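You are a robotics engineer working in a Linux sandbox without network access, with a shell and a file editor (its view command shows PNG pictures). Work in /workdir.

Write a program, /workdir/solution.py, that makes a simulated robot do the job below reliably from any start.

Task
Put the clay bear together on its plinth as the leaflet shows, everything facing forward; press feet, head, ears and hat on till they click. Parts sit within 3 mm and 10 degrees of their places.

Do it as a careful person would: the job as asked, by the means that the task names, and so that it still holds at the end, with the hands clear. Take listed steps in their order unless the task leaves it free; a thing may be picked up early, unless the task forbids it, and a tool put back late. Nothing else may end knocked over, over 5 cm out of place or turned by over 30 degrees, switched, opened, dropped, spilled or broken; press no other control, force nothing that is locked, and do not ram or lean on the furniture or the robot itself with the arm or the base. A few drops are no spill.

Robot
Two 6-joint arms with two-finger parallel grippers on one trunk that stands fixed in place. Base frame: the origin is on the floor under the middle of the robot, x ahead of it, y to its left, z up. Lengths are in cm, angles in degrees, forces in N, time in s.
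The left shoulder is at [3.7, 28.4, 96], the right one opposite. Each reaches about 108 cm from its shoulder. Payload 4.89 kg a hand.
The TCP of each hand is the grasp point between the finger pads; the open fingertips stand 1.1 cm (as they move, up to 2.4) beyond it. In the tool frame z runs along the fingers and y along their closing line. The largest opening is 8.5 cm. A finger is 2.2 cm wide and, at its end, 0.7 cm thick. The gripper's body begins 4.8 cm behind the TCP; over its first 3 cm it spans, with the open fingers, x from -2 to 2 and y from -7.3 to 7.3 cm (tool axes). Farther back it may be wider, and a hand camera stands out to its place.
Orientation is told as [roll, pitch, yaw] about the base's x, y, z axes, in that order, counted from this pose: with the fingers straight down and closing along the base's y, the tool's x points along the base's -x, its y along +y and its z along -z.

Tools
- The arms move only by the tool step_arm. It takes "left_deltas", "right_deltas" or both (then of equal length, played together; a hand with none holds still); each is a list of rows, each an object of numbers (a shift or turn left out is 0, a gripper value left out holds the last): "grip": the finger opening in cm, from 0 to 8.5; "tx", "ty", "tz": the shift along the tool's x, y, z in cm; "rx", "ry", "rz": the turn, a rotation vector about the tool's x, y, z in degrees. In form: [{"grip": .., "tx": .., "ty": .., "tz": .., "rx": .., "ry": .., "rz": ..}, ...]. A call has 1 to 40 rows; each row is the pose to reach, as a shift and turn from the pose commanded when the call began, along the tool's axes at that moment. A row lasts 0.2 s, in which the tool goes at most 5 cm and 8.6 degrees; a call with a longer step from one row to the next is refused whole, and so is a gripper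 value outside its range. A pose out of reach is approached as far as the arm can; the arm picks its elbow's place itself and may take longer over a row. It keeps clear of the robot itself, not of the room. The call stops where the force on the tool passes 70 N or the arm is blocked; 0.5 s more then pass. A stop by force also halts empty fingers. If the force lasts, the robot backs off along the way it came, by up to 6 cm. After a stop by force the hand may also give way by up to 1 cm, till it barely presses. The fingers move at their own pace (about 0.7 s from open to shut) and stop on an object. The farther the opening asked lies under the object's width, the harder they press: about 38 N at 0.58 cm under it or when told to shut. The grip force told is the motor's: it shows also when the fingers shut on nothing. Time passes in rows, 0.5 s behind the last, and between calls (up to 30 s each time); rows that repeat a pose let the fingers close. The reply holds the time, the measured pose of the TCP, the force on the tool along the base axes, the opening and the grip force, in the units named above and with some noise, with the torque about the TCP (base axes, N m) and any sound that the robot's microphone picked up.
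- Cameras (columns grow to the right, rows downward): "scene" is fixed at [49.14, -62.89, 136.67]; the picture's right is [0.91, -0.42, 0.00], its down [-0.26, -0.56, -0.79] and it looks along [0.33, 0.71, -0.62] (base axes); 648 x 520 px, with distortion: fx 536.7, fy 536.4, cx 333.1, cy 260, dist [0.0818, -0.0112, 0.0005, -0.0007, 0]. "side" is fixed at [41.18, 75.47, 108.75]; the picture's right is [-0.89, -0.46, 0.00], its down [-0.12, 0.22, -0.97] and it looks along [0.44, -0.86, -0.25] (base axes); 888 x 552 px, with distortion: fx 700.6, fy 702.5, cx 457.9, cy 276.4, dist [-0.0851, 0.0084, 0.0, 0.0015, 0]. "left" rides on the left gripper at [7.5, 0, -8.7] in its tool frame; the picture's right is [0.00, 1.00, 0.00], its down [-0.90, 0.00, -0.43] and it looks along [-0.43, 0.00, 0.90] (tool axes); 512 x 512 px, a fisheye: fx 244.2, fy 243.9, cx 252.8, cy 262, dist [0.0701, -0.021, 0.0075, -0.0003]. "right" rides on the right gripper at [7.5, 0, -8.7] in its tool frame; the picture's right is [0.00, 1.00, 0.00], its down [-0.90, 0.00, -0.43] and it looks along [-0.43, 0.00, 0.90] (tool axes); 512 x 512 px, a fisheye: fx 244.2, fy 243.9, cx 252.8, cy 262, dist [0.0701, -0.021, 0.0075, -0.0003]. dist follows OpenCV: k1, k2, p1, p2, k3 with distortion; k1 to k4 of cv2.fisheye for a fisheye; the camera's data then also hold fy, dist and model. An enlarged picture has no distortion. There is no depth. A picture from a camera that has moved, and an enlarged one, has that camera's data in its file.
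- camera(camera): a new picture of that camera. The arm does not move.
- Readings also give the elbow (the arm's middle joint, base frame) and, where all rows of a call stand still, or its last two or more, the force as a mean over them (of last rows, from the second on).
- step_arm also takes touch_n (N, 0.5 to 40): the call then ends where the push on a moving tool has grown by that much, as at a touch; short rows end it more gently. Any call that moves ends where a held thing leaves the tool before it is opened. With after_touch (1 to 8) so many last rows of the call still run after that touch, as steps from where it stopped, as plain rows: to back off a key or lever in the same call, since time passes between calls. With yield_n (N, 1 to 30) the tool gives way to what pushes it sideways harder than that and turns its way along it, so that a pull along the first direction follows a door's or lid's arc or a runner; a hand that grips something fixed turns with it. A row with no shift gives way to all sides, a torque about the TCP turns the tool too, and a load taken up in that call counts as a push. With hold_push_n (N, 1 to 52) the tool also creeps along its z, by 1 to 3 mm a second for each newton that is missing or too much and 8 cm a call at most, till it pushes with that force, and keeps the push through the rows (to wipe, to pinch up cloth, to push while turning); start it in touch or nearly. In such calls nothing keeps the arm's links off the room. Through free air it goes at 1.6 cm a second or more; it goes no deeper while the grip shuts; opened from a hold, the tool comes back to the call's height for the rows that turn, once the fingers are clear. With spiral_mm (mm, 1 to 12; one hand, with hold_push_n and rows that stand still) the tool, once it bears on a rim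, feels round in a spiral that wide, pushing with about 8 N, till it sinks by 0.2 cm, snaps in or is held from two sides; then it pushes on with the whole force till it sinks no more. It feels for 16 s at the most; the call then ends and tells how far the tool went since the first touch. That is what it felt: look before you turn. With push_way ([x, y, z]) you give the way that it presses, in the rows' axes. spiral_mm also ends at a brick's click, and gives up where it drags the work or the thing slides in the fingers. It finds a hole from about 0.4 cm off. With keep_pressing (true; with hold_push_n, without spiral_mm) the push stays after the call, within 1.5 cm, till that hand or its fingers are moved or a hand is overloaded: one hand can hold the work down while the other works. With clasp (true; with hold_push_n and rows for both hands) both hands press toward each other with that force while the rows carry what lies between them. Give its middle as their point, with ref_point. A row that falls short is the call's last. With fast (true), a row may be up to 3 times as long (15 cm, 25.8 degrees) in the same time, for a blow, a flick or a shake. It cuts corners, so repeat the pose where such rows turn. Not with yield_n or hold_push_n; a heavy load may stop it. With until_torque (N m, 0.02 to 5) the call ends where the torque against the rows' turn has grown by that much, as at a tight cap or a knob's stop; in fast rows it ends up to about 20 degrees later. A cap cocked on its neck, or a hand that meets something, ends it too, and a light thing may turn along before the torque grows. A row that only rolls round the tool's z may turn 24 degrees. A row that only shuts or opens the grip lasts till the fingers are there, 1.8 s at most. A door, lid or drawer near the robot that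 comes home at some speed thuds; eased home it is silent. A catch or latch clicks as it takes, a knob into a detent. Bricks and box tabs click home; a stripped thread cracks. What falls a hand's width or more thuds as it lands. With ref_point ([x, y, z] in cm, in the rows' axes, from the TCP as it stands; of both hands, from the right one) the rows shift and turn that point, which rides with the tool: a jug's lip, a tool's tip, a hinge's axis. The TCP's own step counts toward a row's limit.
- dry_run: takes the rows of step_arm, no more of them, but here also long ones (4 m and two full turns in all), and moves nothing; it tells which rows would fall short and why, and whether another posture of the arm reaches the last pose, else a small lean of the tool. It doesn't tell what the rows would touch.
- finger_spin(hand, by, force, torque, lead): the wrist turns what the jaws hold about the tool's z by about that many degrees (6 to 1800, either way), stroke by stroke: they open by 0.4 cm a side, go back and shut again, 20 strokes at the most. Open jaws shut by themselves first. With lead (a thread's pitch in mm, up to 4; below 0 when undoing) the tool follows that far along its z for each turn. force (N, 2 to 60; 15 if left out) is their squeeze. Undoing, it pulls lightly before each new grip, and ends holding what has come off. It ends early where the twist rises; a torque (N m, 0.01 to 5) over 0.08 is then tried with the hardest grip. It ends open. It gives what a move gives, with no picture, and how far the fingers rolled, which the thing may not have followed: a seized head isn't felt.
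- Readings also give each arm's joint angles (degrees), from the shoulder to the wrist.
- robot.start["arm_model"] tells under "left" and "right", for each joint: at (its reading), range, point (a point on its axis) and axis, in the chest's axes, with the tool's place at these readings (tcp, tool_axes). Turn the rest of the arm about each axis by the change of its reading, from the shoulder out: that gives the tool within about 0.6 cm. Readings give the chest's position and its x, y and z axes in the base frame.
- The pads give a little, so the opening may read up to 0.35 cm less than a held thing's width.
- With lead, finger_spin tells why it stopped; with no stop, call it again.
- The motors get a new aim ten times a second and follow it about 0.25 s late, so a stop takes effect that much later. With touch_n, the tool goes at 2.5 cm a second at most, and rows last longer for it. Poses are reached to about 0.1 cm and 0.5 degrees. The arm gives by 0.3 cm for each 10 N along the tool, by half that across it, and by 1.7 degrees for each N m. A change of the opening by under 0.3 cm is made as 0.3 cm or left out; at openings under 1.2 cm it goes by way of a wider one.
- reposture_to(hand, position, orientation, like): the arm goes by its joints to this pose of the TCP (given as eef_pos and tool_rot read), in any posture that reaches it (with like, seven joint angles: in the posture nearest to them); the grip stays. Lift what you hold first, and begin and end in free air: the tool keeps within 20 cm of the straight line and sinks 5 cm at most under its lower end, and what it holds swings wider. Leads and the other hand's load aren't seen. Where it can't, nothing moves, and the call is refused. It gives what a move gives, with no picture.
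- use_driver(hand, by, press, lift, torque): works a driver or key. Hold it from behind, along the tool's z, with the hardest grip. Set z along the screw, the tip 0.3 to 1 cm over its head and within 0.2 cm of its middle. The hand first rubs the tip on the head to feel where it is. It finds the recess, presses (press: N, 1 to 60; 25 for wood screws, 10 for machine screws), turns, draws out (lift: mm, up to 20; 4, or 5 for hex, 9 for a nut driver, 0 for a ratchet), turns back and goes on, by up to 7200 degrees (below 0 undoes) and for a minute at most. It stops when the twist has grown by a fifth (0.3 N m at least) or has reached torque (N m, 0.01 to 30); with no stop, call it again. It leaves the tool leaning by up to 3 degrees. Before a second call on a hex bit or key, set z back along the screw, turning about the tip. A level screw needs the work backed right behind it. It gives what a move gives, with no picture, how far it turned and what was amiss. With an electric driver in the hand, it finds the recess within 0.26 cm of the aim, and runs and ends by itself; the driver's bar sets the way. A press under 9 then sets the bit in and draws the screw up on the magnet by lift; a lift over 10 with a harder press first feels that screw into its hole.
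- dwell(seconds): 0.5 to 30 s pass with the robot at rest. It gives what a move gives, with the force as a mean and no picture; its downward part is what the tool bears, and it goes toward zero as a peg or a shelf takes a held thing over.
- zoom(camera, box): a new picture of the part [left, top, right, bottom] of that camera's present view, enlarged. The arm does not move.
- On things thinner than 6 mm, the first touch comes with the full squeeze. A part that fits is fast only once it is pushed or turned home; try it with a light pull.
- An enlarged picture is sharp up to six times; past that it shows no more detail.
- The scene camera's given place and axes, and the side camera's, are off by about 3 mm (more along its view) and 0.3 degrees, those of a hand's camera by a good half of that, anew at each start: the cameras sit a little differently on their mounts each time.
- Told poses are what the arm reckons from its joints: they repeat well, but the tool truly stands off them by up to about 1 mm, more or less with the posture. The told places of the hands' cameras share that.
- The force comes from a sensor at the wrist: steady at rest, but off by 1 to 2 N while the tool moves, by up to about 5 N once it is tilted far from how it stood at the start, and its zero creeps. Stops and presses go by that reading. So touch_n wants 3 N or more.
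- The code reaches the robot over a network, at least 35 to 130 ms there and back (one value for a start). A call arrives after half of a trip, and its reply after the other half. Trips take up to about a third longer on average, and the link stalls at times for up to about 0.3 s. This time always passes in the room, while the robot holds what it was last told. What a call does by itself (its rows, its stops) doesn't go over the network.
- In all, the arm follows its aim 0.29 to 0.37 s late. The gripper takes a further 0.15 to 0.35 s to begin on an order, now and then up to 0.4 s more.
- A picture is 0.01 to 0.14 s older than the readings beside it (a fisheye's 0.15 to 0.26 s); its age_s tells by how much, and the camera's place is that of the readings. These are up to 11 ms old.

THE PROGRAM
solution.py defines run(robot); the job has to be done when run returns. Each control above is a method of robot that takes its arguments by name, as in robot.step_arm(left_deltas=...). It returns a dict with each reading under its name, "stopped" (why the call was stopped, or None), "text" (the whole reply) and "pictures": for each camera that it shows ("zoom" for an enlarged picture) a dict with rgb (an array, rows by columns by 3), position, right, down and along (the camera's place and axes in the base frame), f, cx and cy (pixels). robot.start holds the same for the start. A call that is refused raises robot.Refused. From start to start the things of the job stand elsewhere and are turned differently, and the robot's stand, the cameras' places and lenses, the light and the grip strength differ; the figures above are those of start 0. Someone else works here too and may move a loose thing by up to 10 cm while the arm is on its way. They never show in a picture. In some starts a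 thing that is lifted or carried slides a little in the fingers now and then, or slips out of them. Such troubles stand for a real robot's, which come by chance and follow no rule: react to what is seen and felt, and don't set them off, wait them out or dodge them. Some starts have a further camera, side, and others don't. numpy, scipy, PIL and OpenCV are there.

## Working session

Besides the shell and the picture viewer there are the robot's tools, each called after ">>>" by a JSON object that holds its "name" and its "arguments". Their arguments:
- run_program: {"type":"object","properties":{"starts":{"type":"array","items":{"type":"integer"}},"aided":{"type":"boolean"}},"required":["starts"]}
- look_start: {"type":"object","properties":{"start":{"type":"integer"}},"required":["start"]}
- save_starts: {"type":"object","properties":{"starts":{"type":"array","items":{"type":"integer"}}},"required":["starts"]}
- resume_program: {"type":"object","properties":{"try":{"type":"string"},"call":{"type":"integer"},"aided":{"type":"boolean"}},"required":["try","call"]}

Start 0 reads:
t: 0.0
left_eef_pos: [55.95, 19.92, 98.23]
left_tool_rot: [0.0, 0.0, 0.1]
left_wrist_force: [0.0, 0.0, 0.0]
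left_torque: [0.0, 0.0, 0.0]
left_width: 8.52
left_finger_force: 0.0
left_joint angles: [9.6, 9.4, 0.0, 103.9, 113.3, 90.0, 9.7]
left_elbow: [12.7, 40.09, 137.89]
right_eef_pos: [54.64, -26.91, 105.19]
right_tool_rot: [-0.1, 0.0, -0.1]
right_wrist_force: [0.0, 0.0, 0.0]
right_torque: [0.0, 0.0, 0.0]
right_width: 8.52
right_finger_force: 0.0
right_joint angles: [2.0, 1.4, 0.0, 102.0, 103.4, 90.1, 2.2]
right_elbow: [7.01, -41.29, 138.49]
chest position: [-0.01, 0.0, 96.01]
chest axes: [[1.0, -0.0002, 0.0], [0.0002, 1.0, 0.0], [0.0, 0.0, 1.0]]
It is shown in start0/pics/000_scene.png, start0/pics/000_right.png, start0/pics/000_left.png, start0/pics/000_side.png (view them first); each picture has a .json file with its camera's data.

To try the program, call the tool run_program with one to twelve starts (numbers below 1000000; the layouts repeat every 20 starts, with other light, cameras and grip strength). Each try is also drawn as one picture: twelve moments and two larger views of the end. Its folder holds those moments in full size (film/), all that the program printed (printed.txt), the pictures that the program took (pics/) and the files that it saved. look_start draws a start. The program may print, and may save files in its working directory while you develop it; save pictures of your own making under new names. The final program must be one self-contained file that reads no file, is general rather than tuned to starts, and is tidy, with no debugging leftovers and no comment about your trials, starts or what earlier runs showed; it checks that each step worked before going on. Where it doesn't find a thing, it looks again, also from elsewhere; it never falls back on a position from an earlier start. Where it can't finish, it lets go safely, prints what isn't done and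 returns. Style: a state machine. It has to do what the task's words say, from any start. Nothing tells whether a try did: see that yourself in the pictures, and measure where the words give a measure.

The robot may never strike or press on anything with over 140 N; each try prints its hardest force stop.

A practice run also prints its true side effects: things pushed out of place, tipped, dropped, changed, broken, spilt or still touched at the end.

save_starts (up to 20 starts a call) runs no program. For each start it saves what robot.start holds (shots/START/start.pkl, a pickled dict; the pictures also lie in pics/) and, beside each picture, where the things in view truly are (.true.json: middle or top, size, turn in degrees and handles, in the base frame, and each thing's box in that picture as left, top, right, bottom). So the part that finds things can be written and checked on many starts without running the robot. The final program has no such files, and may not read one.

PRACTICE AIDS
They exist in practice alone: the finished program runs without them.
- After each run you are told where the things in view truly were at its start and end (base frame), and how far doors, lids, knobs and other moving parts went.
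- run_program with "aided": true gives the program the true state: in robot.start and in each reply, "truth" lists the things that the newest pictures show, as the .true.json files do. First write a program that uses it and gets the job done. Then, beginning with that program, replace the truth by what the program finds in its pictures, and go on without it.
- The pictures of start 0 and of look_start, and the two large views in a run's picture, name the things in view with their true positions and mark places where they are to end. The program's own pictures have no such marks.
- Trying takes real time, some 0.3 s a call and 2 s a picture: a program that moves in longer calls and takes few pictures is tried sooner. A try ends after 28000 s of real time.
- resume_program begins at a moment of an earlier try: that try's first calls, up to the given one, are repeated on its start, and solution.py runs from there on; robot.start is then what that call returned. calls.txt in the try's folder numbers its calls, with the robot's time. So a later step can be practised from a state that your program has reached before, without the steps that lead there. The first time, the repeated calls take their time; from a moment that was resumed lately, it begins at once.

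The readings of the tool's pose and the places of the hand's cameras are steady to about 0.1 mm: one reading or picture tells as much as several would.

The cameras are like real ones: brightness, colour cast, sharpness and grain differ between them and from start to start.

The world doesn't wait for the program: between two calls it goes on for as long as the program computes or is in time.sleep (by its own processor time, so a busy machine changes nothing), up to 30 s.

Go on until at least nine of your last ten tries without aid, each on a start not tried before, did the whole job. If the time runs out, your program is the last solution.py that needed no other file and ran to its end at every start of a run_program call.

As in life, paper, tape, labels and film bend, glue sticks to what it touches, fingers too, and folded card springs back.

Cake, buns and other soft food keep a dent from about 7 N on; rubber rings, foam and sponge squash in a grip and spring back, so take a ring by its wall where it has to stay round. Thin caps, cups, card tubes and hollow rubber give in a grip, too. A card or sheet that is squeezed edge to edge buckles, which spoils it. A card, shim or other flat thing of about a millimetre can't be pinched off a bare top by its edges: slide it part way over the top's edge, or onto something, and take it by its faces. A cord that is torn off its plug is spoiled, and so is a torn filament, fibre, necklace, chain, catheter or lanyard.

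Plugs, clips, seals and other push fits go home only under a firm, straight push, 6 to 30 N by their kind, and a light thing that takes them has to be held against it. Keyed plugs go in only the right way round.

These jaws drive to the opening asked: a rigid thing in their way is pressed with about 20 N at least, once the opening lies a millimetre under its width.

```bash
cd /workdir; ls -laR . | head -50; cat start0/pics/*.json; nproc; free -g; python3 -c "import cv2, numpy, scipy; print(cv2.__version__, numpy.__version__, scipy.__version__)"; python3 --version
```

```text
.:
total 16
drwxr-xr-x  4 agent agent 4096 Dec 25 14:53 .
drwxr-xr-x 22 root  root  4096 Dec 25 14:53 ..
drwxr-xr-x  2 agent agent 4096 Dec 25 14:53 pics
drwxr-xr-x  3 agent agent 4096 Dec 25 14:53 start0

./pics:
total 8
drwxr-xr-x 2 agent agent 4096 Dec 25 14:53 .
drwxr-xr-x 4 agent agent 4096 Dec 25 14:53 ..

./start0:
total 12
drwxr-xr-x 3 agent agent 4096 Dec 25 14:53 .
drwxr-xr-x 4 agent agent 4096 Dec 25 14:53 ..
drwxr-xr-x 2 agent agent 4096 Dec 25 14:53 pics

./start0/pics:
total 1800
drwxr-xr-x 2 agent agent   4096 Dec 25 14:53 .
drwxr-xr-x 3 agent agent   4096 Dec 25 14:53 ..
-rw-r--r-- 1 agent agent    264 Jan  1  1970 000_left.json
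-rw-r--r-- 1 agent agent 354587 Jan  1  1970 000_left.png
-rw-r--r-- 1 agent agent    268 Jan  1  1970 000_right.json
-rw-r--r-- 1 agent agent 324277 Jan  1  1970 000_right.png
-rw-r--r-- 1 agent agent    276 Jan  1  1970 000_scene.json
-rw-r--r-- 1 agent agent 503914 Jan  1  1970 000_scene.png
-rw-r--r-- 1 agent agent    271 Jan  1  1970 000_side.json
-rw-r--r-- 1 agent agent 625131 Jan  1  1970 000_side.png
{"position": [48.5, 19.9, 107.0], "right": [-0.003, 1.0, 0.0008], "down": [0.9027, 0.0023, 0.4304], "along": [0.4304, 0.002, -0.9027], "f": 244.2, "cx": 252.8, "cy": 262.0, "fy": 243.9, "dist": [0.0701, -0.021, 0.0075, -0.0003], "model": "fisheye", "age_s": 0.165}{"position": [47.06, -26.93, 113.94], "right": [0.0006, 1.0, 0.0], "down": [0.9026, -0.0006, 0.4304], "along": [0.4304, -0.0002, -0.9026], "f": 244.2, "cx": 252.8, "cy": 262.0, "fy": 243.9, "dist": [0.0701, -0.021, 0.0075, -0.0003], "model": "fisheye", "age_s": 0.231}{"position": [49.14, -62.89, 136.67], "right": [0.9054, -0.4246, 0.0], "down": [-0.2629, -0.5608, -0.7851], "along": [0.3333, 0.7108, -0.6193], "f": 536.7, "cx": 333.1, "cy": 260.0, "fy": 536.4, "dist": [0.0818, -0.0112, 0.0005, -0.0007, 0], "model": "radial", "age_s": 0.099}{"position": [41.18, 75.47, 108.75], "right": [-0.8884, -0.459, 0.0], "down": [-0.1154, 0.2233, -0.9679], "along": [0.4443, -0.8599, -0.2513], "f": 700.6, "cx": 457.9, "cy": 276.4, "fy": 702.5, "dist": [-0.0851, 0.0084, 0.0, 0.0015, 0], "model": "radial", "age_s": 0.108}2
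               total        used        free      shared  buff/cache   available
Mem:               3           0           3           0           0           3
Swap:              0           0           0
4.12.0 2.3.5 1.16.1
Python 3.13.15
```

View /workdir/start0/pics/000_scene.png

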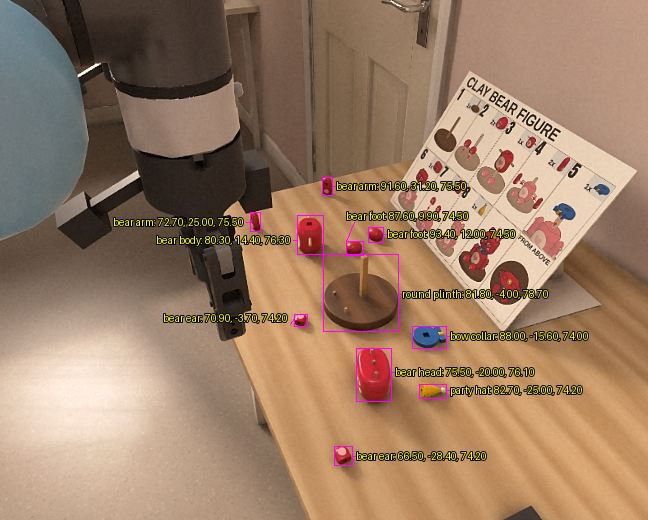

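View /workdir/start0/pics/000_right.png

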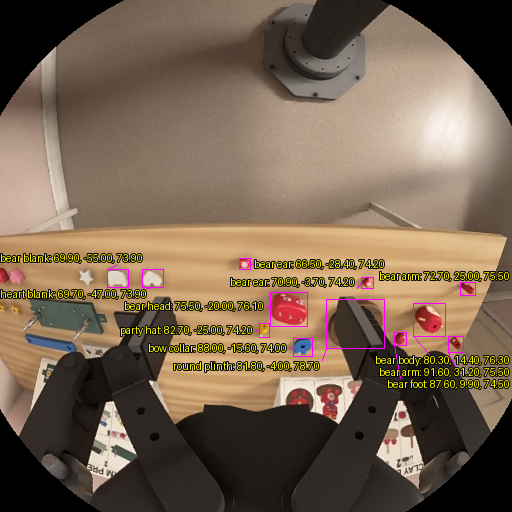

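View /workdir/start0/pics/000_left.png

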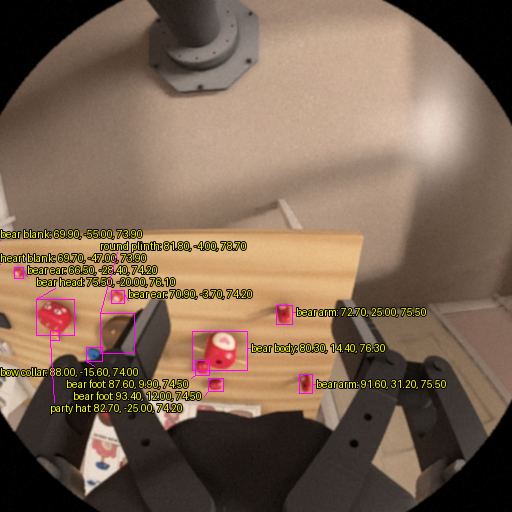

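View /workdir/start0/pics/000_side.png

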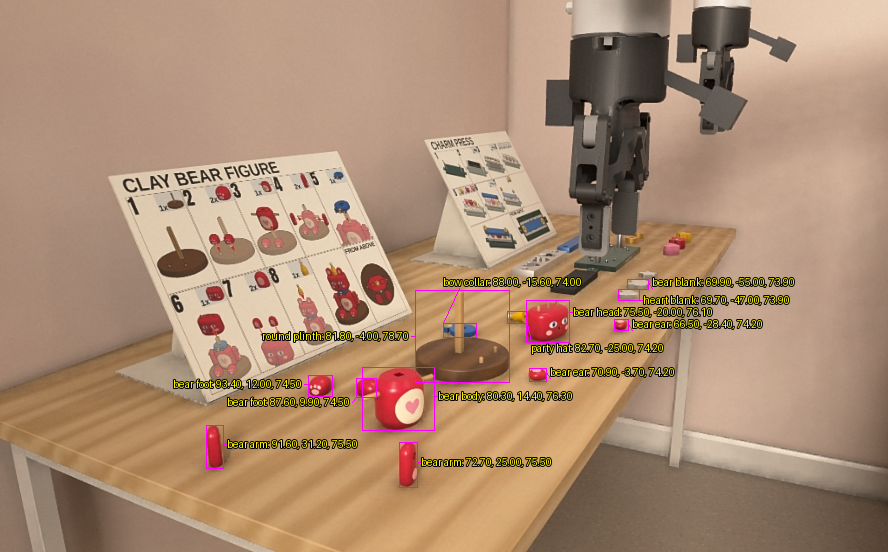

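>>> {"name": "save_starts", "arguments": {"starts": [0,1,2,3,4,5,6,7,8,9,10,11,12,13,14,15,16,17,18,19]}}

```text
shots/0: start.pkl, pics/000_scene.true.json, pics/000_right.true.json, pics/000_left.true.json, pics/000_side.true.json
shots/1: start.pkl, pics/000_scene.true.json, pics/000_right.true.json, pics/000_left.true.json, pics/000_side.true.json
shots/2: start.pkl, pics/000_scene.true.json, pics/000_right.true.json, pics/000_left.true.json, pics/000_side.true.json
shots/3: start.pkl, pics/000_scene.true.json, pics/000_right.true.json, pics/000_left.true.json, pics/000_side.true.json
shots/4: start.pkl, pics/000_scene.true.json, pics/000_right.true.json, pics/000_left.true.json, pics/000_side.true.json
shots/5: start.pkl, pics/000_scene.true.json, pics/000_right.true.json, pics/000_left.true.json, pics/000_side.true.json
shots/6: start.pkl, pics/000_scene.true.json, pics/000_right.true.json, pics/000_left.true.json, pics/000_side.true.json
shots/7: start.pkl, pics/000_scene.true.json, pics/000_right.true.json, pics/000_left.true.json, pics/000_side.true.json
shots/8: start.pkl, pics/000_scene.true.json, pics/000_right.true.json, pics/000_left.true.json, pics/000_side.true.json
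shots/9: start.pkl, pics/000_scene.true.json, pics/000_right.true.json, pics/000_left.true.json, pics/000_side.true.json
shots/10: start.pkl, pics/000_scene.true.json, pics/000_right.true.json, pics/000_left.true.json, pics/000_side.true.json
shots/11: start.pkl, pics/000_scene.true.json, pics/000_right.true.json, pics/000_left.true.json, pics/000_side.true.json
shots/12: start.pkl, pics/000_scene.true.json, pics/000_right.true.json, pics/000_left.true.json, pics/000_side.true.json
shots/13: start.pkl, pics/000_scene.true.json, pics/000_right.true.json, pics/000_left.true.json, pics/000_side.true.json
shots/14: start.pkl, pics/000_scene.true.json, pics/000_right.true.json, pics/000_left.true.json, pics/000_side.true.json
shots/15: start.pkl, pics/000_scene.true.json, pics/000_right.true.json, pics/000_left.true.json, pics/000_side.true.json
shots/16: start.pkl, pics/000_scene.true.json, pics/000_right.true.json, pics/000_left.true.json, pics/000_side.true.json
shots/17: start.pkl, pics/000_scene.true.json, pics/000_right.true.json, pics/000_left.true.json, pics/000_side.true.json
shots/18: start.pkl, pics/000_scene.true.json, pics/000_right.true.json, pics/000_left.true.json, pics/000_side.true.json
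shots/19: start.pkl, pics/000_scene.true.json, pics/000_right.true.json, pics/000_left.true.json, pics/000_side.true.json
```

```bash
cd /workdir; ls shots/0 shots/0/pics; cat shots/0/pics/000_scene.true.json; echo; python3 -c "
import pickle, numpy as np
d=pickle.load(open('shots/0/start.pkl','rb'))
for k,v in d.items():
    if k=='pictures':
        for c,p in v.items(): print(c,{a:(b.shape if hasattr(b,'shape') else b) for a,b in p.items()})
    else: print(k,repr(v))
"
```

```text
shots/0:
pics
start.pkl

shots/0/pics:
000_left.json
000_left.png
000_left.true.json
000_right.json
000_right.png
000_right.true.json
000_scene.json
000_scene.png
000_scene.true.json
000_side.json
000_side.png
000_side.true.json
{"time_s": 0.0, "things": [{"name": "bear body", "centre": [80.3, 14.4, 76.3], "size": [9.6, 4.8, 5.6], "yaw": -111.0, "tilt": 0, "foot_top_z": [73.5, 79.1], "box": [297, 215, 323, 254]}, {"name": "bear arm", "centre": [72.7, 25.0, 75.5], "size": [1.4, 2.3, 3.9], "yaw": -171.0, "tilt": 0, "foot_top_z": [73.5, 77.4], "box": [250, 212, 260, 231]}, {"name": "bear arm", "centre": [91.6, 31.2, 75.5], "size": [1.4, 2.3, 3.9], "yaw": 45.0, "tilt": 0, "foot_top_z": [73.5, 77.4], "box": [322, 177, 332, 195]}, {"name": "bow collar", "centre": [88.0, -15.6, 74.0], "size": [4.2, 5.1, 0.9], "yaw": 78.0, "tilt": 0, "foot_top_z": [73.5, 74.4], "box": [412, 326, 446, 348]}, {"name": "bear foot", "centre": [87.6, 9.9, 74.5], "size": [2.6, 3.2, 2.0], "yaw": 87.0, "tilt": 0, "foot_top_z": [73.5, 75.5], "box": [346, 241, 363, 255]}, {"name": "bear foot", "centre": [93.4, 12.0, 74.5], "size": [2.6, 3.2, 2.0], "yaw": -166.0, "tilt": 0, "foot_top_z": [73.5, 75.5], "box": [368, 227, 383, 242]}, {"name": "bear head", "centre": [75.5, -20.0, 76.1], "size": [7.0, 4.6, 5.3], "yaw": -110.0, "tilt":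 0, "foot_top_z": [73.5, 78.8], "box": [356, 348, 391, 401]}, {"name": "bear ear", "centre": [70.9, -3.7, 74.2], "size": [2.0, 1.3, 2.0], "yaw": 140.0, "tilt": 90, "foot_top_z": [73.5, 74.8], "box": [294, 314, 307, 326]}, {"name": "bear ear", "centre": [66.5, -28.4, 74.2], "size": [2.0, 1.3, 2.0], "yaw": 178.0, "tilt": 90, "foot_top_z": [73.5, 74.8], "box": [334, 446, 352, 465]}, {"name": "party hat", "centre": [82.7, -25.0, 74.2], "size": [1.8, 1.8, 3.7], "yaw": -67.0, "tilt": 102, "foot_top_z": [72.7, 75.7], "box": [419, 384, 446, 398]}, {"name": "heart blank", "centre": [69.7, -47.0, 73.9], "size": [4.0, 3.4, 0.9], "yaw": -90.0, "tilt": 0, "foot_top_z": [73.5, 74.4]}, {"name": "round plinth", "centre": [81.8, -4.0, 78.7], "size": [12.8, 12.8, 10.3], "yaw": -90.0, "tilt": 0, "foot_top_z": [73.5, 83.8], "box": [323, 254, 398, 331]}, {"name": "bear blank", "centre": [69.9, -55.0, 73.9], "size": [4.5, 3.7, 0.9], "yaw": -90.0, "tilt": 0, "foot_top_z": [73.5, 74.4]}]}
stopped None
text 't: 0.0\nleft_eef_pos: [55.95, 19.92, 98.23]\nleft_tool_rot: [0.0, 0.0, 0.1]\nleft_wrist_force: [0.0, 0.0, 0.0]\nleft_torque: [0.0, 0.0, 0.0]\nleft_width: 8.52\nleft_finger_force: 0.0\nleft_joint angles: [9.6, 9.4, 0.0, 103.9, 113.3, 90.0, 9.7]\nleft_elbow: [12.7, 40.09, 137.89]\nright_eef_pos: [54.64, -26.91, 105.19]\nright_tool_rot: [-0.1, 0.0, -0.1]\nright_wrist_force: [0.0, 0.0, 0.0]\nright_torque: [0.0, 0.0, 0.0]\nright_width: 8.52\nright_finger_force: 0.0\nright_joint angles: [2.0, 1.4, 0.0, 102.0, 103.4, 90.1, 2.2]\nright_elbow: [7.01, -41.29, 138.49]\nchest position: [-0.01, 0.0, 96.01]\nchest axes: [[1.0, -0.0002, 0.0], [0.0002, 1.0, 0.0], [0.0, 0.0, 1.0]]'
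t 0.0
left_eef_pos [55.95, 19.92, 98.23]
left_tool_rot [0.0, 0.0, 0.1]
left_wrist_force [0.0, 0.0, 0.0]
left_torque [0.0, 0.0, 0.0]
left_width 8.52
left_finger_force 0.0
left_joint angles [9.6, 9.4, 0.0, 103.9, 113.3, 90.0, 9.7]
left_elbow [12.7, 40.09, 137.89]
right_eef_pos [54.64, -26.91, 105.19]
right_tool_rot [-0.1, 0.0, -0.1]
right_wrist_force [0.0, 0.0, 0.0]
right_torque [0.0, 0.0, 0.0]
right_width 8.52
right_finger_force 0.0
right_joint angles [2.0, 1.4, 0.0, 102.0, 103.4, 90.1, 2.2]
right_elbow [7.01, -41.29, 138.49]
chest position [-0.01, 0.0, 96.01]
chest axes [[1.0, -0.0002, 0.0], [0.0002, 1.0, 0.0], [0.0, 0.0, 1.0]]
scene {'position': (3,), 'right': (3,), 'down': (3,), 'along': (3,), 'f': 536.7, 'cx': 333.1, 'cy': 260.0, 'fy': 536.4, 'dist': (5,), 'model': 'radial', 'age_s': 0.099, 'rgb': (520, 648, 3)}
right {'position': (3,), 'right': (3,), 'down': (3,), 'along': (3,), 'f': 244.2, 'cx': 252.8, 'cy': 262.0, 'fy': 243.9, 'dist': (4,), 'model': 'fisheye', 'age_s': 0.231, 'rgb': (512, 512, 3)}
left {'position': (3,), 'right': (3,), 'down': (3,), 'along': (3,), 'f': 244.2, 'cx': 252.8, 'cy': 262.0, 'fy': 243.9, 'dist': (4,), 'model': 'fisheye', 'age_s': 0.165, 'rgb': (512, 512, 3)}
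side {'position': (3,), 'right': (3,), 'down': (3,), 'along': (3,), 'f': 700.6, 'cx': 457.9, 'cy': 276.4, 'fy': 702.5, 'dist': (5,), 'model': 'radial', 'age_s': 0.108, 'rgb': (552, 888, 3)}
arm_model {'left': {'at': [9.61, 9.39, 0.0, 103.91, 113.28, 89.98, 9.69], 'range': [[-170.0, 170.0], [-95.0, 112.0], [0.0, 0.0], [2.0, 164.0], [-66.0, 273.0], [-170.0, 170.0], [-175.0, 175.0]], 'point': [[6.0, 42.0, 0.0], [3.7, 28.39, 0.0], [3.7, 28.39, 0.0], [12.72, 40.15, 41.93], [48.22, 34.14, 26.43], [46.1, 21.62, 26.43], [55.95, 19.94, 16.43]], 'axis': [[0.0, 0.0, -1.0], [0.167, 0.986, 0.0], [0.0, 0.0, 0.0], [0.167, 0.986, 0.0], [-0.167, -0.986, 0.0], [0.986, -0.167, -0.0002], [0.0002, 0.0003, 1.0]], 'slides': [False, False, False, False, False, False, False], 'tcp': [55.95, 19.94, 2.22], 'tool_axes': [[-1.0, -0.0013, 0.0002], [-0.0013, 1.0, -0.0003], [-0.0002, -0.0003, -1.0]]}, 'right': {'at': [2.02, 1.4, 0.0, 102.02, 103.41, 90.06, 2.16], 'range': [[-170.0, 170.0], [-95.0, 112.0], [0.0, 0.0], [2.0, 164.0], [-66.0, 273.0], [-170.0, 170.0], [-175.0, 175.0]], 'point': [[6.0, -42.0, 0.0], [5.51, -28.21, 0.0], [5.51, -28.21, 0.0], [7.01, -41.26, 42.49], [45.12, -39.92, 33.39], [44.67, -27.22, 33.39], [54.66, -26.88, 23.39]], 'axis': [[0.0, 0.0, 1.0], [-0.0353, 0.9994, 0.0], [0.0, 0.0, 0.0], [-0.0353, 0.9994, 0.0], [0.0353, -0.9994, 0.0], [-0.9994, -0.0353, 0.0002], [-0.0001, -0.0011, -1.0]], 'slides': [False, False, False, False, False, False, False], 'tcp': [54.66, -26.9, 9.19], 'tool_axes': [[-1.0, 0.0024, 0.0001], [0.0024, 1.0, -0.0011], [-0.0001, -0.0011, -1.0]]}}
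```

```bash
cd /workdir; python3 -c "
import json,glob
for s in range(20):
    th={}
    for f in glob.glob(f'shots/{s}/pics/*.true.json'):
        d=json.load(open(f))
        L = d if isinstance(d,list) else d.get('things',d)
        for t in L:
            th[(t['name'],tuple(t.get('middle',t.get('top',[]))))]=t
    print('---',s)
    for k in sorted(th): 
        t=th[k]; print('  ',{a:b for a,b in t.items() if a!='box'})
" | head -120
```

```text
--- 0
   {'name': 'bear arm', 'centre': [91.6, 31.2, 75.5], 'size': [1.4, 2.3, 3.9], 'yaw': 45.0, 'tilt': 0, 'foot_top_z': [73.5, 77.4]}
   {'name': 'bear blank', 'centre': [69.9, -55.0, 73.9], 'size': [4.5, 3.7, 0.9], 'yaw': -90.0, 'tilt': 0, 'foot_top_z': [73.5, 74.4]}
   {'name': 'bear body', 'centre': [80.3, 14.4, 76.3], 'size': [9.6, 4.8, 5.6], 'yaw': -111.0, 'tilt': 0, 'foot_top_z': [73.5, 79.1]}
   {'name': 'bear ear', 'centre': [66.5, -28.4, 74.2], 'size': [2.0, 1.3, 2.0], 'yaw': 178.0, 'tilt': 90, 'foot_top_z': [73.5, 74.8]}
   {'name': 'bear foot', 'centre': [93.4, 12.0, 74.5], 'size': [2.6, 3.2, 2.0], 'yaw': -166.0, 'tilt': 0, 'foot_top_z': [73.5, 75.5]}
   {'name': 'bear head', 'centre': [75.5, -20.0, 76.1], 'size': [7.0, 4.6, 5.3], 'yaw': -110.0, 'tilt': 0, 'foot_top_z': [73.5, 78.8]}
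   {'name': 'bow collar', 'centre': [88.0, -15.6, 74.0], 'size': [4.2, 5.1, 0.9], 'yaw': 78.0, 'tilt': 0, 'foot_top_z': [73.5, 74.4]}
   {'name': 'heart blank', 'centre': [69.7, -47.0, 73.9], 'size': [4.0, 3.4, 0.9], 'yaw': -90.0, 'tilt': 0, 'foot_top_z': [73.5, 74.4]}
   {'name': 'party hat', 'centre': [82.7, -25.0, 74.2], 'size': [1.8, 1.8, 3.7], 'yaw': -67.0, 'tilt': 102, 'foot_top_z': [72.7, 75.7]}
   {'name': 'round plinth', 'centre': [81.8, -4.0, 78.7], 'size': [12.8, 12.8, 10.3], 'yaw': -90.0, 'tilt': 0, 'foot_top_z': [73.5, 83.8]}
--- 1
   {'name': 'anvil pad', 'centre': [66.3, -51.0, 74.1], 'size': [14.8, 4.8, 1.2], 'yaw': -90.0, 'tilt': 0, 'foot_top_z': [73.5, 74.7]}
   {'name': 'bear arm', 'centre': [79.3, 4.1, 75.5], 'size': [1.4, 2.3, 3.9], 'yaw': -55.0, 'tilt': 0, 'foot_top_z': [73.5, 77.4]}
   {'name': 'bear blank', 'centre': [54.9, -55.0, 73.9], 'size': [4.5, 3.7, 0.9], 'yaw': -90.0, 'tilt': 0, 'foot_top_z': [73.5, 74.4]}
   {'name': 'bear body', 'centre': [57.1, 15.8, 76.3], 'size': [9.6, 4.8, 5.6], 'yaw': -59.0, 'tilt': 0, 'foot_top_z': [73.5, 79.1]}
   {'name': 'bear ear', 'centre': [65.1, -20.1, 74.2], 'size': [2.0, 1.3, 2.0], 'yaw': 52.0, 'tilt': 90, 'foot_top_z': [73.5, 74.8]}
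   {'name': 'bear foot', 'centre': [47.0, 7.3, 74.5], 'size': [2.6, 3.2, 2.0], 'yaw': -110.0, 'tilt': 0, 'foot_top_z': [73.5, 75.5]}
   {'name': 'bear head', 'centre': [73.8, -29.0, 76.1], 'size': [7.0, 4.6, 5.3], 'yaw': -147.0, 'tilt': 0, 'foot_top_z': [73.5, 78.8]}
   {'name': 'bow collar', 'centre': [49.2, -1.3, 74.0], 'size': [4.2, 5.1, 0.9], 'yaw': 64.0, 'tilt': 0, 'foot_top_z': [73.5, 74.4]}
   {'name': 'die plate', 'centre': [77.8, -62.5, 74.2], 'size': [20.8, 5.2, 1.4], 'yaw': -90.0, 'tilt': 0, 'foot_top_z': [73.5, 74.9]}
   {'name': 'heart blank', 'centre': [54.7, -47.0, 73.9], 'size': [4.0, 3.4, 0.9], 'yaw': -90.0, 'tilt': 0, 'foot_top_z': [73.5, 74.4]}
   {'name': 'party hat', 'centre': [51.4, -9.3, 74.2], 'size': [1.8, 1.8, 3.7], 'yaw': 150.0, 'tilt': 102, 'foot_top_z': [72.7, 75.7]}
   {'name': 'round plinth', 'centre': [66.8, -4.0, 78.7], 'size': [12.8, 12.8, 10.3], 'yaw': -90.0, 'tilt': 0, 'foot_top_z': [73.5, 83.8]}
   {'name': 'star blank', 'centre': [55.0, -63.0, 73.9], 'size': [3.8, 3.6, 0.9], 'yaw': -90.0, 'tilt': 0, 'foot_top_z': [73.5, 74.4]}
--- 2
   {'name': 'bear arm', 'centre': [90.5, 18.8, 75.5], 'size': [1.4, 2.3, 3.9], 'yaw': 141.0, 'tilt': 0, 'foot_top_z': [73.5, 77.4]}
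   {'name': 'bear body', 'centre': [72.1, 15.3, 76.3], 'size': [9.6, 4.8, 5.6], 'yaw': 160.0, 'tilt': 0, 'foot_top_z': [73.5, 79.1]}
   {'name': 'bear ear', 'centre': [63.8, 11.1, 74.2], 'size': [2.0, 1.3, 2.0], 'yaw': -102.0, 'tilt': 90, 'foot_top_z': [73.5, 74.8]}
   {'name': 'bear foot', 'centre': [92.7, 23.7, 74.5], 'size': [2.6, 3.2, 2.0], 'yaw': 76.0, 'tilt': 0, 'foot_top_z': [73.5, 75.5]}
   {'name': 'bear head', 'centre': [66.6, -29.3, 76.1], 'size': [7.0, 4.6, 5.3], 'yaw': -101.0, 'tilt': 0, 'foot_top_z': [73.5, 78.8]}
   {'name': 'bow collar', 'centre': [77.5, -17.8, 74.0], 'size': [4.2, 5.1, 0.9], 'yaw': 143.0, 'tilt': 0, 'foot_top_z': [73.5, 74.4]}
   {'name': 'heart blank', 'centre': [69.7, -42.0, 73.9], 'size': [4.0, 3.4, 0.9], 'yaw': -90.0, 'tilt': 0, 'foot_top_z': [73.5, 74.4]}
   {'name': 'party hat', 'centre': [71.3, -9.1, 74.2], 'size': [1.8, 1.8, 3.7], 'yaw': 12.0, 'tilt': 102, 'foot_top_z': [72.7, 75.7]}
--- 3
   {'name': 'bear arm', 'centre': [55.0, 28.4, 75.5], 'size': [1.4, 2.3, 3.9], 'yaw': 172.0, 'tilt': 0, 'foot_top_z': [73.5, 77.4]}
   {'name': 'bear body', 'centre': [70.1, 16.6, 76.3], 'size': [9.6, 4.8, 5.6], 'yaw': 144.0, 'tilt': 0, 'foot_top_z': [73.5, 79.1]}
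   {'name': 'bear ear', 'centre': [75.9, -12.2, 74.2], 'size': [2.0, 1.3, 2.0], 'yaw': -66.0, 'tilt': 90, 'foot_top_z': [73.5, 74.8]}
   {'name': 'bear foot', 'centre': [55.7, 18.8, 74.5], 'size': [2.6, 3.2, 2.0], 'yaw': -174.0, 'tilt': 0, 'foot_top_z': [73.5, 75.5]}
   {'name': 'bear head', 'centre': [75.2, -19.9, 76.1], 'size': [7.0, 4.6, 5.3], 'yaw': -96.0, 'tilt': 0, 'foot_top_z': [73.5, 78.8]}
   {'name': 'bow collar', 'centre': [54.6, -26.3, 74.0], 'size': [4.2, 5.1, 0.9], 'yaw': 36.0, 'tilt': 0, 'foot_top_z': [73.5, 74.4]}
   {'name': 'heart blank', 'centre': [59.7, -42.0, 73.9], 'size': [4.0, 3.4, 0.9], 'yaw': -90.0, 'tilt': 0, 'foot_top_z': [73.5, 74.4]}
   {'name': 'party hat', 'centre': [62.4, -29.8, 74.2], 'size': [1.8, 1.8, 3.7], 'yaw': 10.0, 'tilt': 102, 'foot_top_z': [72.7, 75.7]}
   {'name': 'round plinth', 'centre': [71.8, 1.0, 78.7], 'size': [12.8, 12.8, 10.3], 'yaw': -90.0, 'tilt': 0, 'foot_top_z': [73.5, 83.8]}
--- 4
   {'name': 'anvil pad', 'centre': [71.3, -51.0, 74.1], 'size': [14.8, 4.8, 1.2], 'yaw': -90.0, 'tilt': 0, 'foot_top_z': [73.5, 74.7]}
   {'name': 'bear arm', 'centre': [54.3, 0.2, 75.5], 'size': [1.4, 2.3, 3.9], 'yaw': -158.0, 'tilt': 0, 'foot_top_z': [73.5, 77.4]}
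   {'name': 'bear blank', 'centre': [59.9, -55.0, 73.9], 'size': [4.5, 3.7, 0.9], 'yaw': -90.0, 'tilt': 0, 'foot_top_z': [73.5, 74.4]}
   {'name': 'bear body', 'centre': [78.7, 18.5, 76.3], 'size': [9.6, 4.8, 5.6], 'yaw': -30.0, 'tilt': 0, 'foot_top_z': [73.5, 79.1]}
   {'name': 'bear ear', 'centre': [82.6, -17.5, 74.2], 'size': [2.0, 1.3, 2.0], 'yaw': 62.0, 'tilt': 90, 'foot_top_z': [73.5, 74.8]}
   {'name': 'bear foot', 'centre': [69.0, 16.4, 74.5], 'size': [2.6, 3.2, 2.0], 'yaw': -128.0, 'tilt': 0, 'foot_top_z': [73.5, 75.5]}
   {'name': 'bear head', 'centre': [84.4, -0.6, 76.1], 'size': [7.0, 4.6, 5.3], 'yaw': -79.0, 'tilt': 0, 'foot_top_z': [73.5, 78.8]}
   {'name': 'bow collar', 'centre': [68.9, -38.3, 74.0], 'size': [4.2, 5.1, 0.9], 'yaw': 36.0, 'tilt': 0, 'foot_top_z': [73.5, 74.4]}
   {'name': 'heart blank', 'centre': [59.7, -47.0, 73.9], 'size': [4.0, 3.4, 0.9], 'yaw': -90.0, 'tilt': 0, 'foot_top_z': [73.5, 74.4]}
   {'name': 'party hat', 'centre': [60.8, -29.8, 74.2], 'size': [1.8, 1.8, 3.7], 'yaw': 167.0, 'tilt': 102, 'foot_top_z': [72.7, 75.7]}
   {'name': 'round plinth', 'centre': [71.8, -4.0, 78.7], 'size': [12.8, 12.8, 10.3], 'yaw': -90.0, 'tilt': 0, 'foot_top_z': [73.5, 83.8]}
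--- 5
   {'name': 'bear arm', 'centre': [71.4, 14.5, 75.5], 'size': [1.4, 2.3, 3.9], 'yaw': 28.0, 'tilt': 0, 'foot_top_z': [73.5, 77.4]}
   {'name': 'bear body', 'centre': [66.6, -1.9, 76.3], 'size': [9.6, 4.8, 5.6], 'yaw': 119.0, 'tilt': 0, 'foot_top_z': [73.5, 79.1]}
   {'name': 'bear ear', 'centre': [68.0, -17.1, 74.2], 'size': [2.0, 1.3, 2.0], 'yaw': 69.0, 'tilt': 90, 'foot_top_z': [73.5, 74.8]}
   {'name': 'bear foot', 'centre': [77.8, 20.3, 74.5], 'size': [2.6, 3.2, 2.0], 'yaw': 31.0, 'tilt': 0, 'foot_top_z': [73.5, 75.5]}
   {'name': 'bear head', 'centre': [82.3, -15.9, 76.1], 'size': [7.0, 4.6, 5.3], 'yaw': 169.0, 'tilt': 0, 'foot_top_z': [73.5, 78.8]}
   {'name': 'bow collar', 'centre': [93.5, 15.8, 74.0], 'size': [4.2, 5.1, 0.9], 'yaw': 8.0, 'tilt': 0, 'foot_top_z': [73.5, 74.4]}
   {'name': 'heart blank', 'centre': [69.7, -37.0, 73.9], 'size': [4.0, 3.4, 0.9], 'yaw': -90.0, 'tilt': 0, 'foot_top_z': [73.5, 74.4]}
   {'name': 'party hat', 'centre': [83.8, -6.1, 74.2], 'size': [1.8, 1.8, 3.7], 'yaw': -94.0, 'tilt': 102, 'foot_top_z': [72.7, 75.7]}
   {'name': 'round plinth', 'centre': [81.8, 6.0, 78.7], 'size': [12.8, 12.8, 10.3], 'yaw': -90.0, 'tilt': 0, 'foot_top_z': [73.5, 83.8]}
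--- 6
   {'name': 'anvil pad', 'centre': [76.3, -51.0, 74.1], 'size': [14.8, 4.8, 1.2], 'yaw': -90.0, 'tilt': 0, 'foot_top_z': [73.5, 74.7]}
   {'name': 'bear arm', 'centre': [83.9, 22.3, 75.5], 'size': [1.4, 2.3, 3.9], 'yaw': 1.0, 'tilt': 0, 'foot_top_z': [73.5, 77.4]}
   {'name': 'bear blank', 'centre': [64.9, -55.0, 73.9], 'size': [4.5, 3.7, 0.9], 'yaw': -90.0, 'tilt': 0, 'foot_top_z': [73.5, 74.4]}
   {'name': 'bear body', 'centre': [72.5, 13.9, 76.3], 'size': [9.6, 4.8, 5.6], 'yaw': 12.0, 'tilt': 0, 'foot_top_z': [73.5, 79.1]}
   {'name': 'bear ear', 'centre': [68.8, -22.0, 74.2], 'size': [2.0, 1.3, 2.0], 'yaw': -61.0, 'tilt': 90, 'foot_top_z': [73.5, 74.8]}
   {'name': 'bear foot', 'centre': [59.2, -2.6, 74.5], 'size': [2.6, 3.2, 2.0], 'yaw': -44.0, 'tilt': 0, 'foot_top_z': [73.5, 75.5]}
   {'name': 'bear head', 'centre': [82.7, 9.8, 76.1], 'size': [7.0, 4.6, 5.3], 'yaw': 72.0, 'tilt': 0, 'foot_top_z': [73.5, 78.8]}
   {'name': 'bow collar', 'centre': [77.7, -17.0, 74.0], 'size': [4.2, 5.1, 0.9], 'yaw': -20.0, 'tilt': 0, 'foot_top_z': [73.5, 74.4]}
   {'name': 'heart blank', 'centre': [64.7, -47.0, 73.9], 'size': [4.0, 3.4, 0.9], 'yaw': -90.0, 'tilt': 0, 'foot_top_z': [73.5, 74.4]}
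   {'name': 'party hat', 'centre': [80.1, -33.9, 74.2], 'size': [1.8, 1.8, 3.7], 'yaw': 101.0, 'tilt': 102, 'foot_top_z': [72.7, 75.7]}
   {'name': 'round plinth', 'centre': [76.8, -4.0, 78.7], 'size': [12.8, 12.8, 10.3], 'yaw': -90.0, 'tilt': 0, 'foot_top_z': [73.5, 83.8]}
--- 7
   {'name': 'bear arm', 'centre': [74.4, 16.8, 75.5], 'size': [1.4, 2.3, 3.9], 'yaw': 161.0, 'tilt': 0, 'foot_top_z': [73.5, 77.4]}
   {'name': 'bear blank', 'centre': [69.9, -45.0, 73.9], 'size': [4.5, 3.7, 0.9], 'yaw': -90.0, 'tilt': 0, 'foot_top_z': [73.5, 74.4]}
   {'name': 'bear body', 'centre': [69.1, 0.5, 76.3], 'size': [9.6, 4.8, 5.6], 'yaw': 81.0, 'tilt': 0, 'foot_top_z': [73.5, 79.1]}
   {'name': 'bear ear', 'centre': [85.4, -3.6, 74.2], 'size': [2.0, 1.3, 2.0], 'yaw': -22.0, 'tilt': 90, 'foot_top_z': [73.5, 74.8]}
   {'name': 'bear foot', 'centre': [84.6, 32.9, 74.5], 'size': [2.6, 3.2, 2.0], 'yaw': 70.0, 'tilt': 0, 'foot_top_z': [73.5, 75.5]}
   {'name': 'bear head', 'centre': [70.2, -10.2, 76.1], 'size': [7.0, 4.6, 5.3], 'yaw': 138.0, 'tilt': 0, 'foot_top_z': [73.5, 78.8]}
   {'name': 'bow collar', 'centre': [74.3, 29.7, 74.0], 'size': [4.2, 5.1, 0.9], 'yaw': -100.0, 'tilt': 0, 'foot_top_z': [73.5, 74.4]}
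   {'name': 'heart blank', 'centre': [69.7, -37.0, 73.9], 'size': [4.0, 3.4, 0.9], 'yaw': -90.0, 'tilt': 0, 'foot_top_z': [73.5, 74.4]}
   {'name': 'party hat', 'centre': [91.7, -8.3, 74.2], 'size': [1.8, 1.8, 3.7], 'yaw': -136.0, 'tilt': 102, 'foot_top_z': [72.7, 75.7]}
--- 8
   {'name': 'bear arm', 'centre': [75.1, 6.5, 75.5], 'size': [1.4, 2.3, 3.9], 'yaw': -14.0, 'tilt': 0, 'foot_top_z': [73.5, 77.4]}
   {'name': 'bear body', 'centre': [60.5, 6.9, 76.3], 'size': [9.6, 4.8, 5.6], 'yaw': -96.0, 'tilt': 0, 'foot_top_z': [73.5, 79.1]}
   {'name': 'bear ear', 'centre': [60.5, -13.2, 74.2], 'size': [2.0, 1.3, 2.0], 'yaw': -115.0, 'tilt': 90, 'foot_top_z': [73.5, 74.8]}
   {'name': 'bear foot', 'centre': [82.2, 9.2, 74.5], 'size': [2.6, 3.2, 2.0], 'yaw': 11.0, 'tilt': 0, 'foot_top_z': [73.5, 75.5]}
   {'name': 'bear head', 'centre': [79.5, -29.0, 76.1], 'size': [7.0, 4.6, 5.3], 'yaw': 124.0, 'tilt': 0, 'foot_top_z': [73.5, 78.8]}
   {'name': 'bow collar', 'centre': [71.6, -42.8, 74.0], 'size': [4.2, 5.1, 0.9], 'yaw': 18.0, 'tilt': 0, 'foot_top_z': [73.5, 74.4]}
   {'name': 'party hat', 'centre': [89.1, -7.3, 74.2], 'size': [1.8, 1.8, 3.7], 'yaw': -13.0, 'tilt': 102, 'foot_top_z': [72.9, 75.5]}
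   {'name': 'round plinth', 'centre': [76.8, -9.0, 78.7], 'size': [12.8, 12.8, 10.3], 'yaw': -90.0, 'tilt': 0, 'foot_top_z': [73.5, 83.8]}
--- 9
   {'name': 'anvil pad', 'centre': [66.3, -46.0, 74.1], 'size': [14.8, 4.8, 1.2], 'yaw': -90.0, 'tilt': 0, 'foot_top_z': [73.5, 74.7]}
   {'name': 'bear arm', 'centre': [69.9, 23.1, 75.5], 'size': [1.4, 2.3, 3.9], 'yaw': 143.0, 'tilt': 0, 'foot_top_z': [73.5, 77.4]}
   {'name': 'bear blank', 'centre': [54.9, -50.0, 73.9], 'size': [4.5, 3.7, 0.9], 'yaw': -90.0, 'tilt': 0, 'foot_top_z': [73.5, 74.4]}
   {'name': 'bear body', 'centre': [55.1, 21.4, 76.3], 'size': [9.6, 4.8, 5.6], 'yaw': -153.0, 'tilt': 0, 'foot_top_z': [73.5, 79.1]}
   {'name': 'bear ear', 'centre': [54.1, -28.1, 74.2], 'size': [2.0, 1.3, 2.0], 'yaw': 3.0, 'tilt': 90, 'foot_top_z': [73.5, 74.8]}
   {'name': 'bear foot', 'centre': [55.8, 5.9, 74.5], 'size': [2.6, 3.2, 2.0], 'yaw': 24.0, 'tilt': 0, 'foot_top_z': [73.5, 75.5]}
   {'name': 'bear head', 'centre': [61.5, -14.7, 76.1], 'size': [7.0, 4.6, 5.3], 'yaw': 103.0, 'tilt': 0, 'foot_top_z': [73.5, 78.8]}
   {'name': 'bow collar', 'centre': [50.4, -20.1, 74.0], 'size': [4.2, 5.1, 0.9], 'yaw': 131.0, 'tilt': 0, 'foot_top_z': [73.5, 74.4]}
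   {'name': 'heart blank', 'centre': [54.7, -42.0, 73.9], 'size': [4.0, 3.4, 0.9], 'yaw': -90.0, 'tilt': 0, 'foot_top_z': [73.5, 74.4]}
   {'name': 'party hat', 'centre': [63.5, -28.6, 74.2], 'size': [1.8, 1.8, 3.7], 'yaw': 180.0, 'tilt': 102, 'foot_top_z': [72.7, 75.7]}
   {'name': 'round plinth', 'centre': [66.8, 1.0, 78.7], 'size': [12.8, 12.8, 10.3], 'yaw': -90.0, 'tilt': 0, 'foot_top_z': [73.5, 83.8]}
--- 10
   {'name': 'anvil pad', 'centre': [71.3, -51.0, 74.1], 'size': [14.8, 4.8, 1.2], 'yaw': -90.0, 'tilt': 0, 'foot_top_z': [73.5, 74.7]}
   {'name': 'bear arm', 'centre': [74.4, 19.3, 75.5], 'size': [1.4, 2.3, 3.9], 'yaw': 6.0, 'tilt': 0, 'foot_top_z': [73.5, 77.4]}
   {'name': 'bear body', 'centre': [63.6, 10.3, 76.3], 'size': [9.6, 4.8, 5.6], 'yaw': -19.0, 'tilt': 0, 'foot_top_z': [73.5, 79.1]}
   {'name': 'bear ear', 'centre': [58.6, 0.6, 74.2], 'size': [2.0, 1.3, 2.0], 'yaw': 157.0, 'tilt': 90, 'foot_top_z': [73.5, 74.8]}
   {'name': 'bear foot', 'centre': [72.3, 8.2, 74.5], 'size': [2.6, 3.2, 2.0], 'yaw': 17.0, 'tilt': 0, 'foot_top_z': [73.5, 75.5]}
   {'name': 'bear head', 'centre': [65.6, -16.5, 76.1], 'size': [7.0, 4.6, 5.3], 'yaw': -111.0, 'tilt': 0, 'foot_top_z': [73.5, 78.8]}
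   {'name': 'bow collar', 'centre': [69.0, -29.1, 74.0], 'size': [4.2, 5.1, 0.9], 'yaw': 144.0, 'tilt': 0, 'foot_top_z': [73.5, 74.4]}
   {'name': 'heart blank', 'centre': [59.7, -47.0, 73.9], 'size': [4.0, 3.4, 0.9], 'yaw': -90.0, 'tilt': 0, 'foot_top_z': [73.5, 74.4]}
   {'name': 'leaflet', 'centre': [91.7, -12.2, 86.8], 'size': [42.0, 19.3, 26.5], 'yaw': -84.0, 'tilt': 0, 'foot_top_z': [73.5, 100.0]}
   {'name': 'party hat', 'centre': [78.8, -43.9, 74.2], 'size': [1.8, 1.8, 3.7], 'yaw': 134.0, 'tilt': 102, 'foot_top_z': [72.7, 75.7]}Traceback (most recent call last):
  File "<string>", line 12, in <module>
    t=th[k]; print('  ',{a:b for a,b in t.items() if a!='box'})
             ~~~~~^^^^^^^^^^^^^^^^^^^^^^^^^^^^^^^^^^^^^^^^^^^^^
BrokenPipeError: [Errno 32] Broken pipe
```

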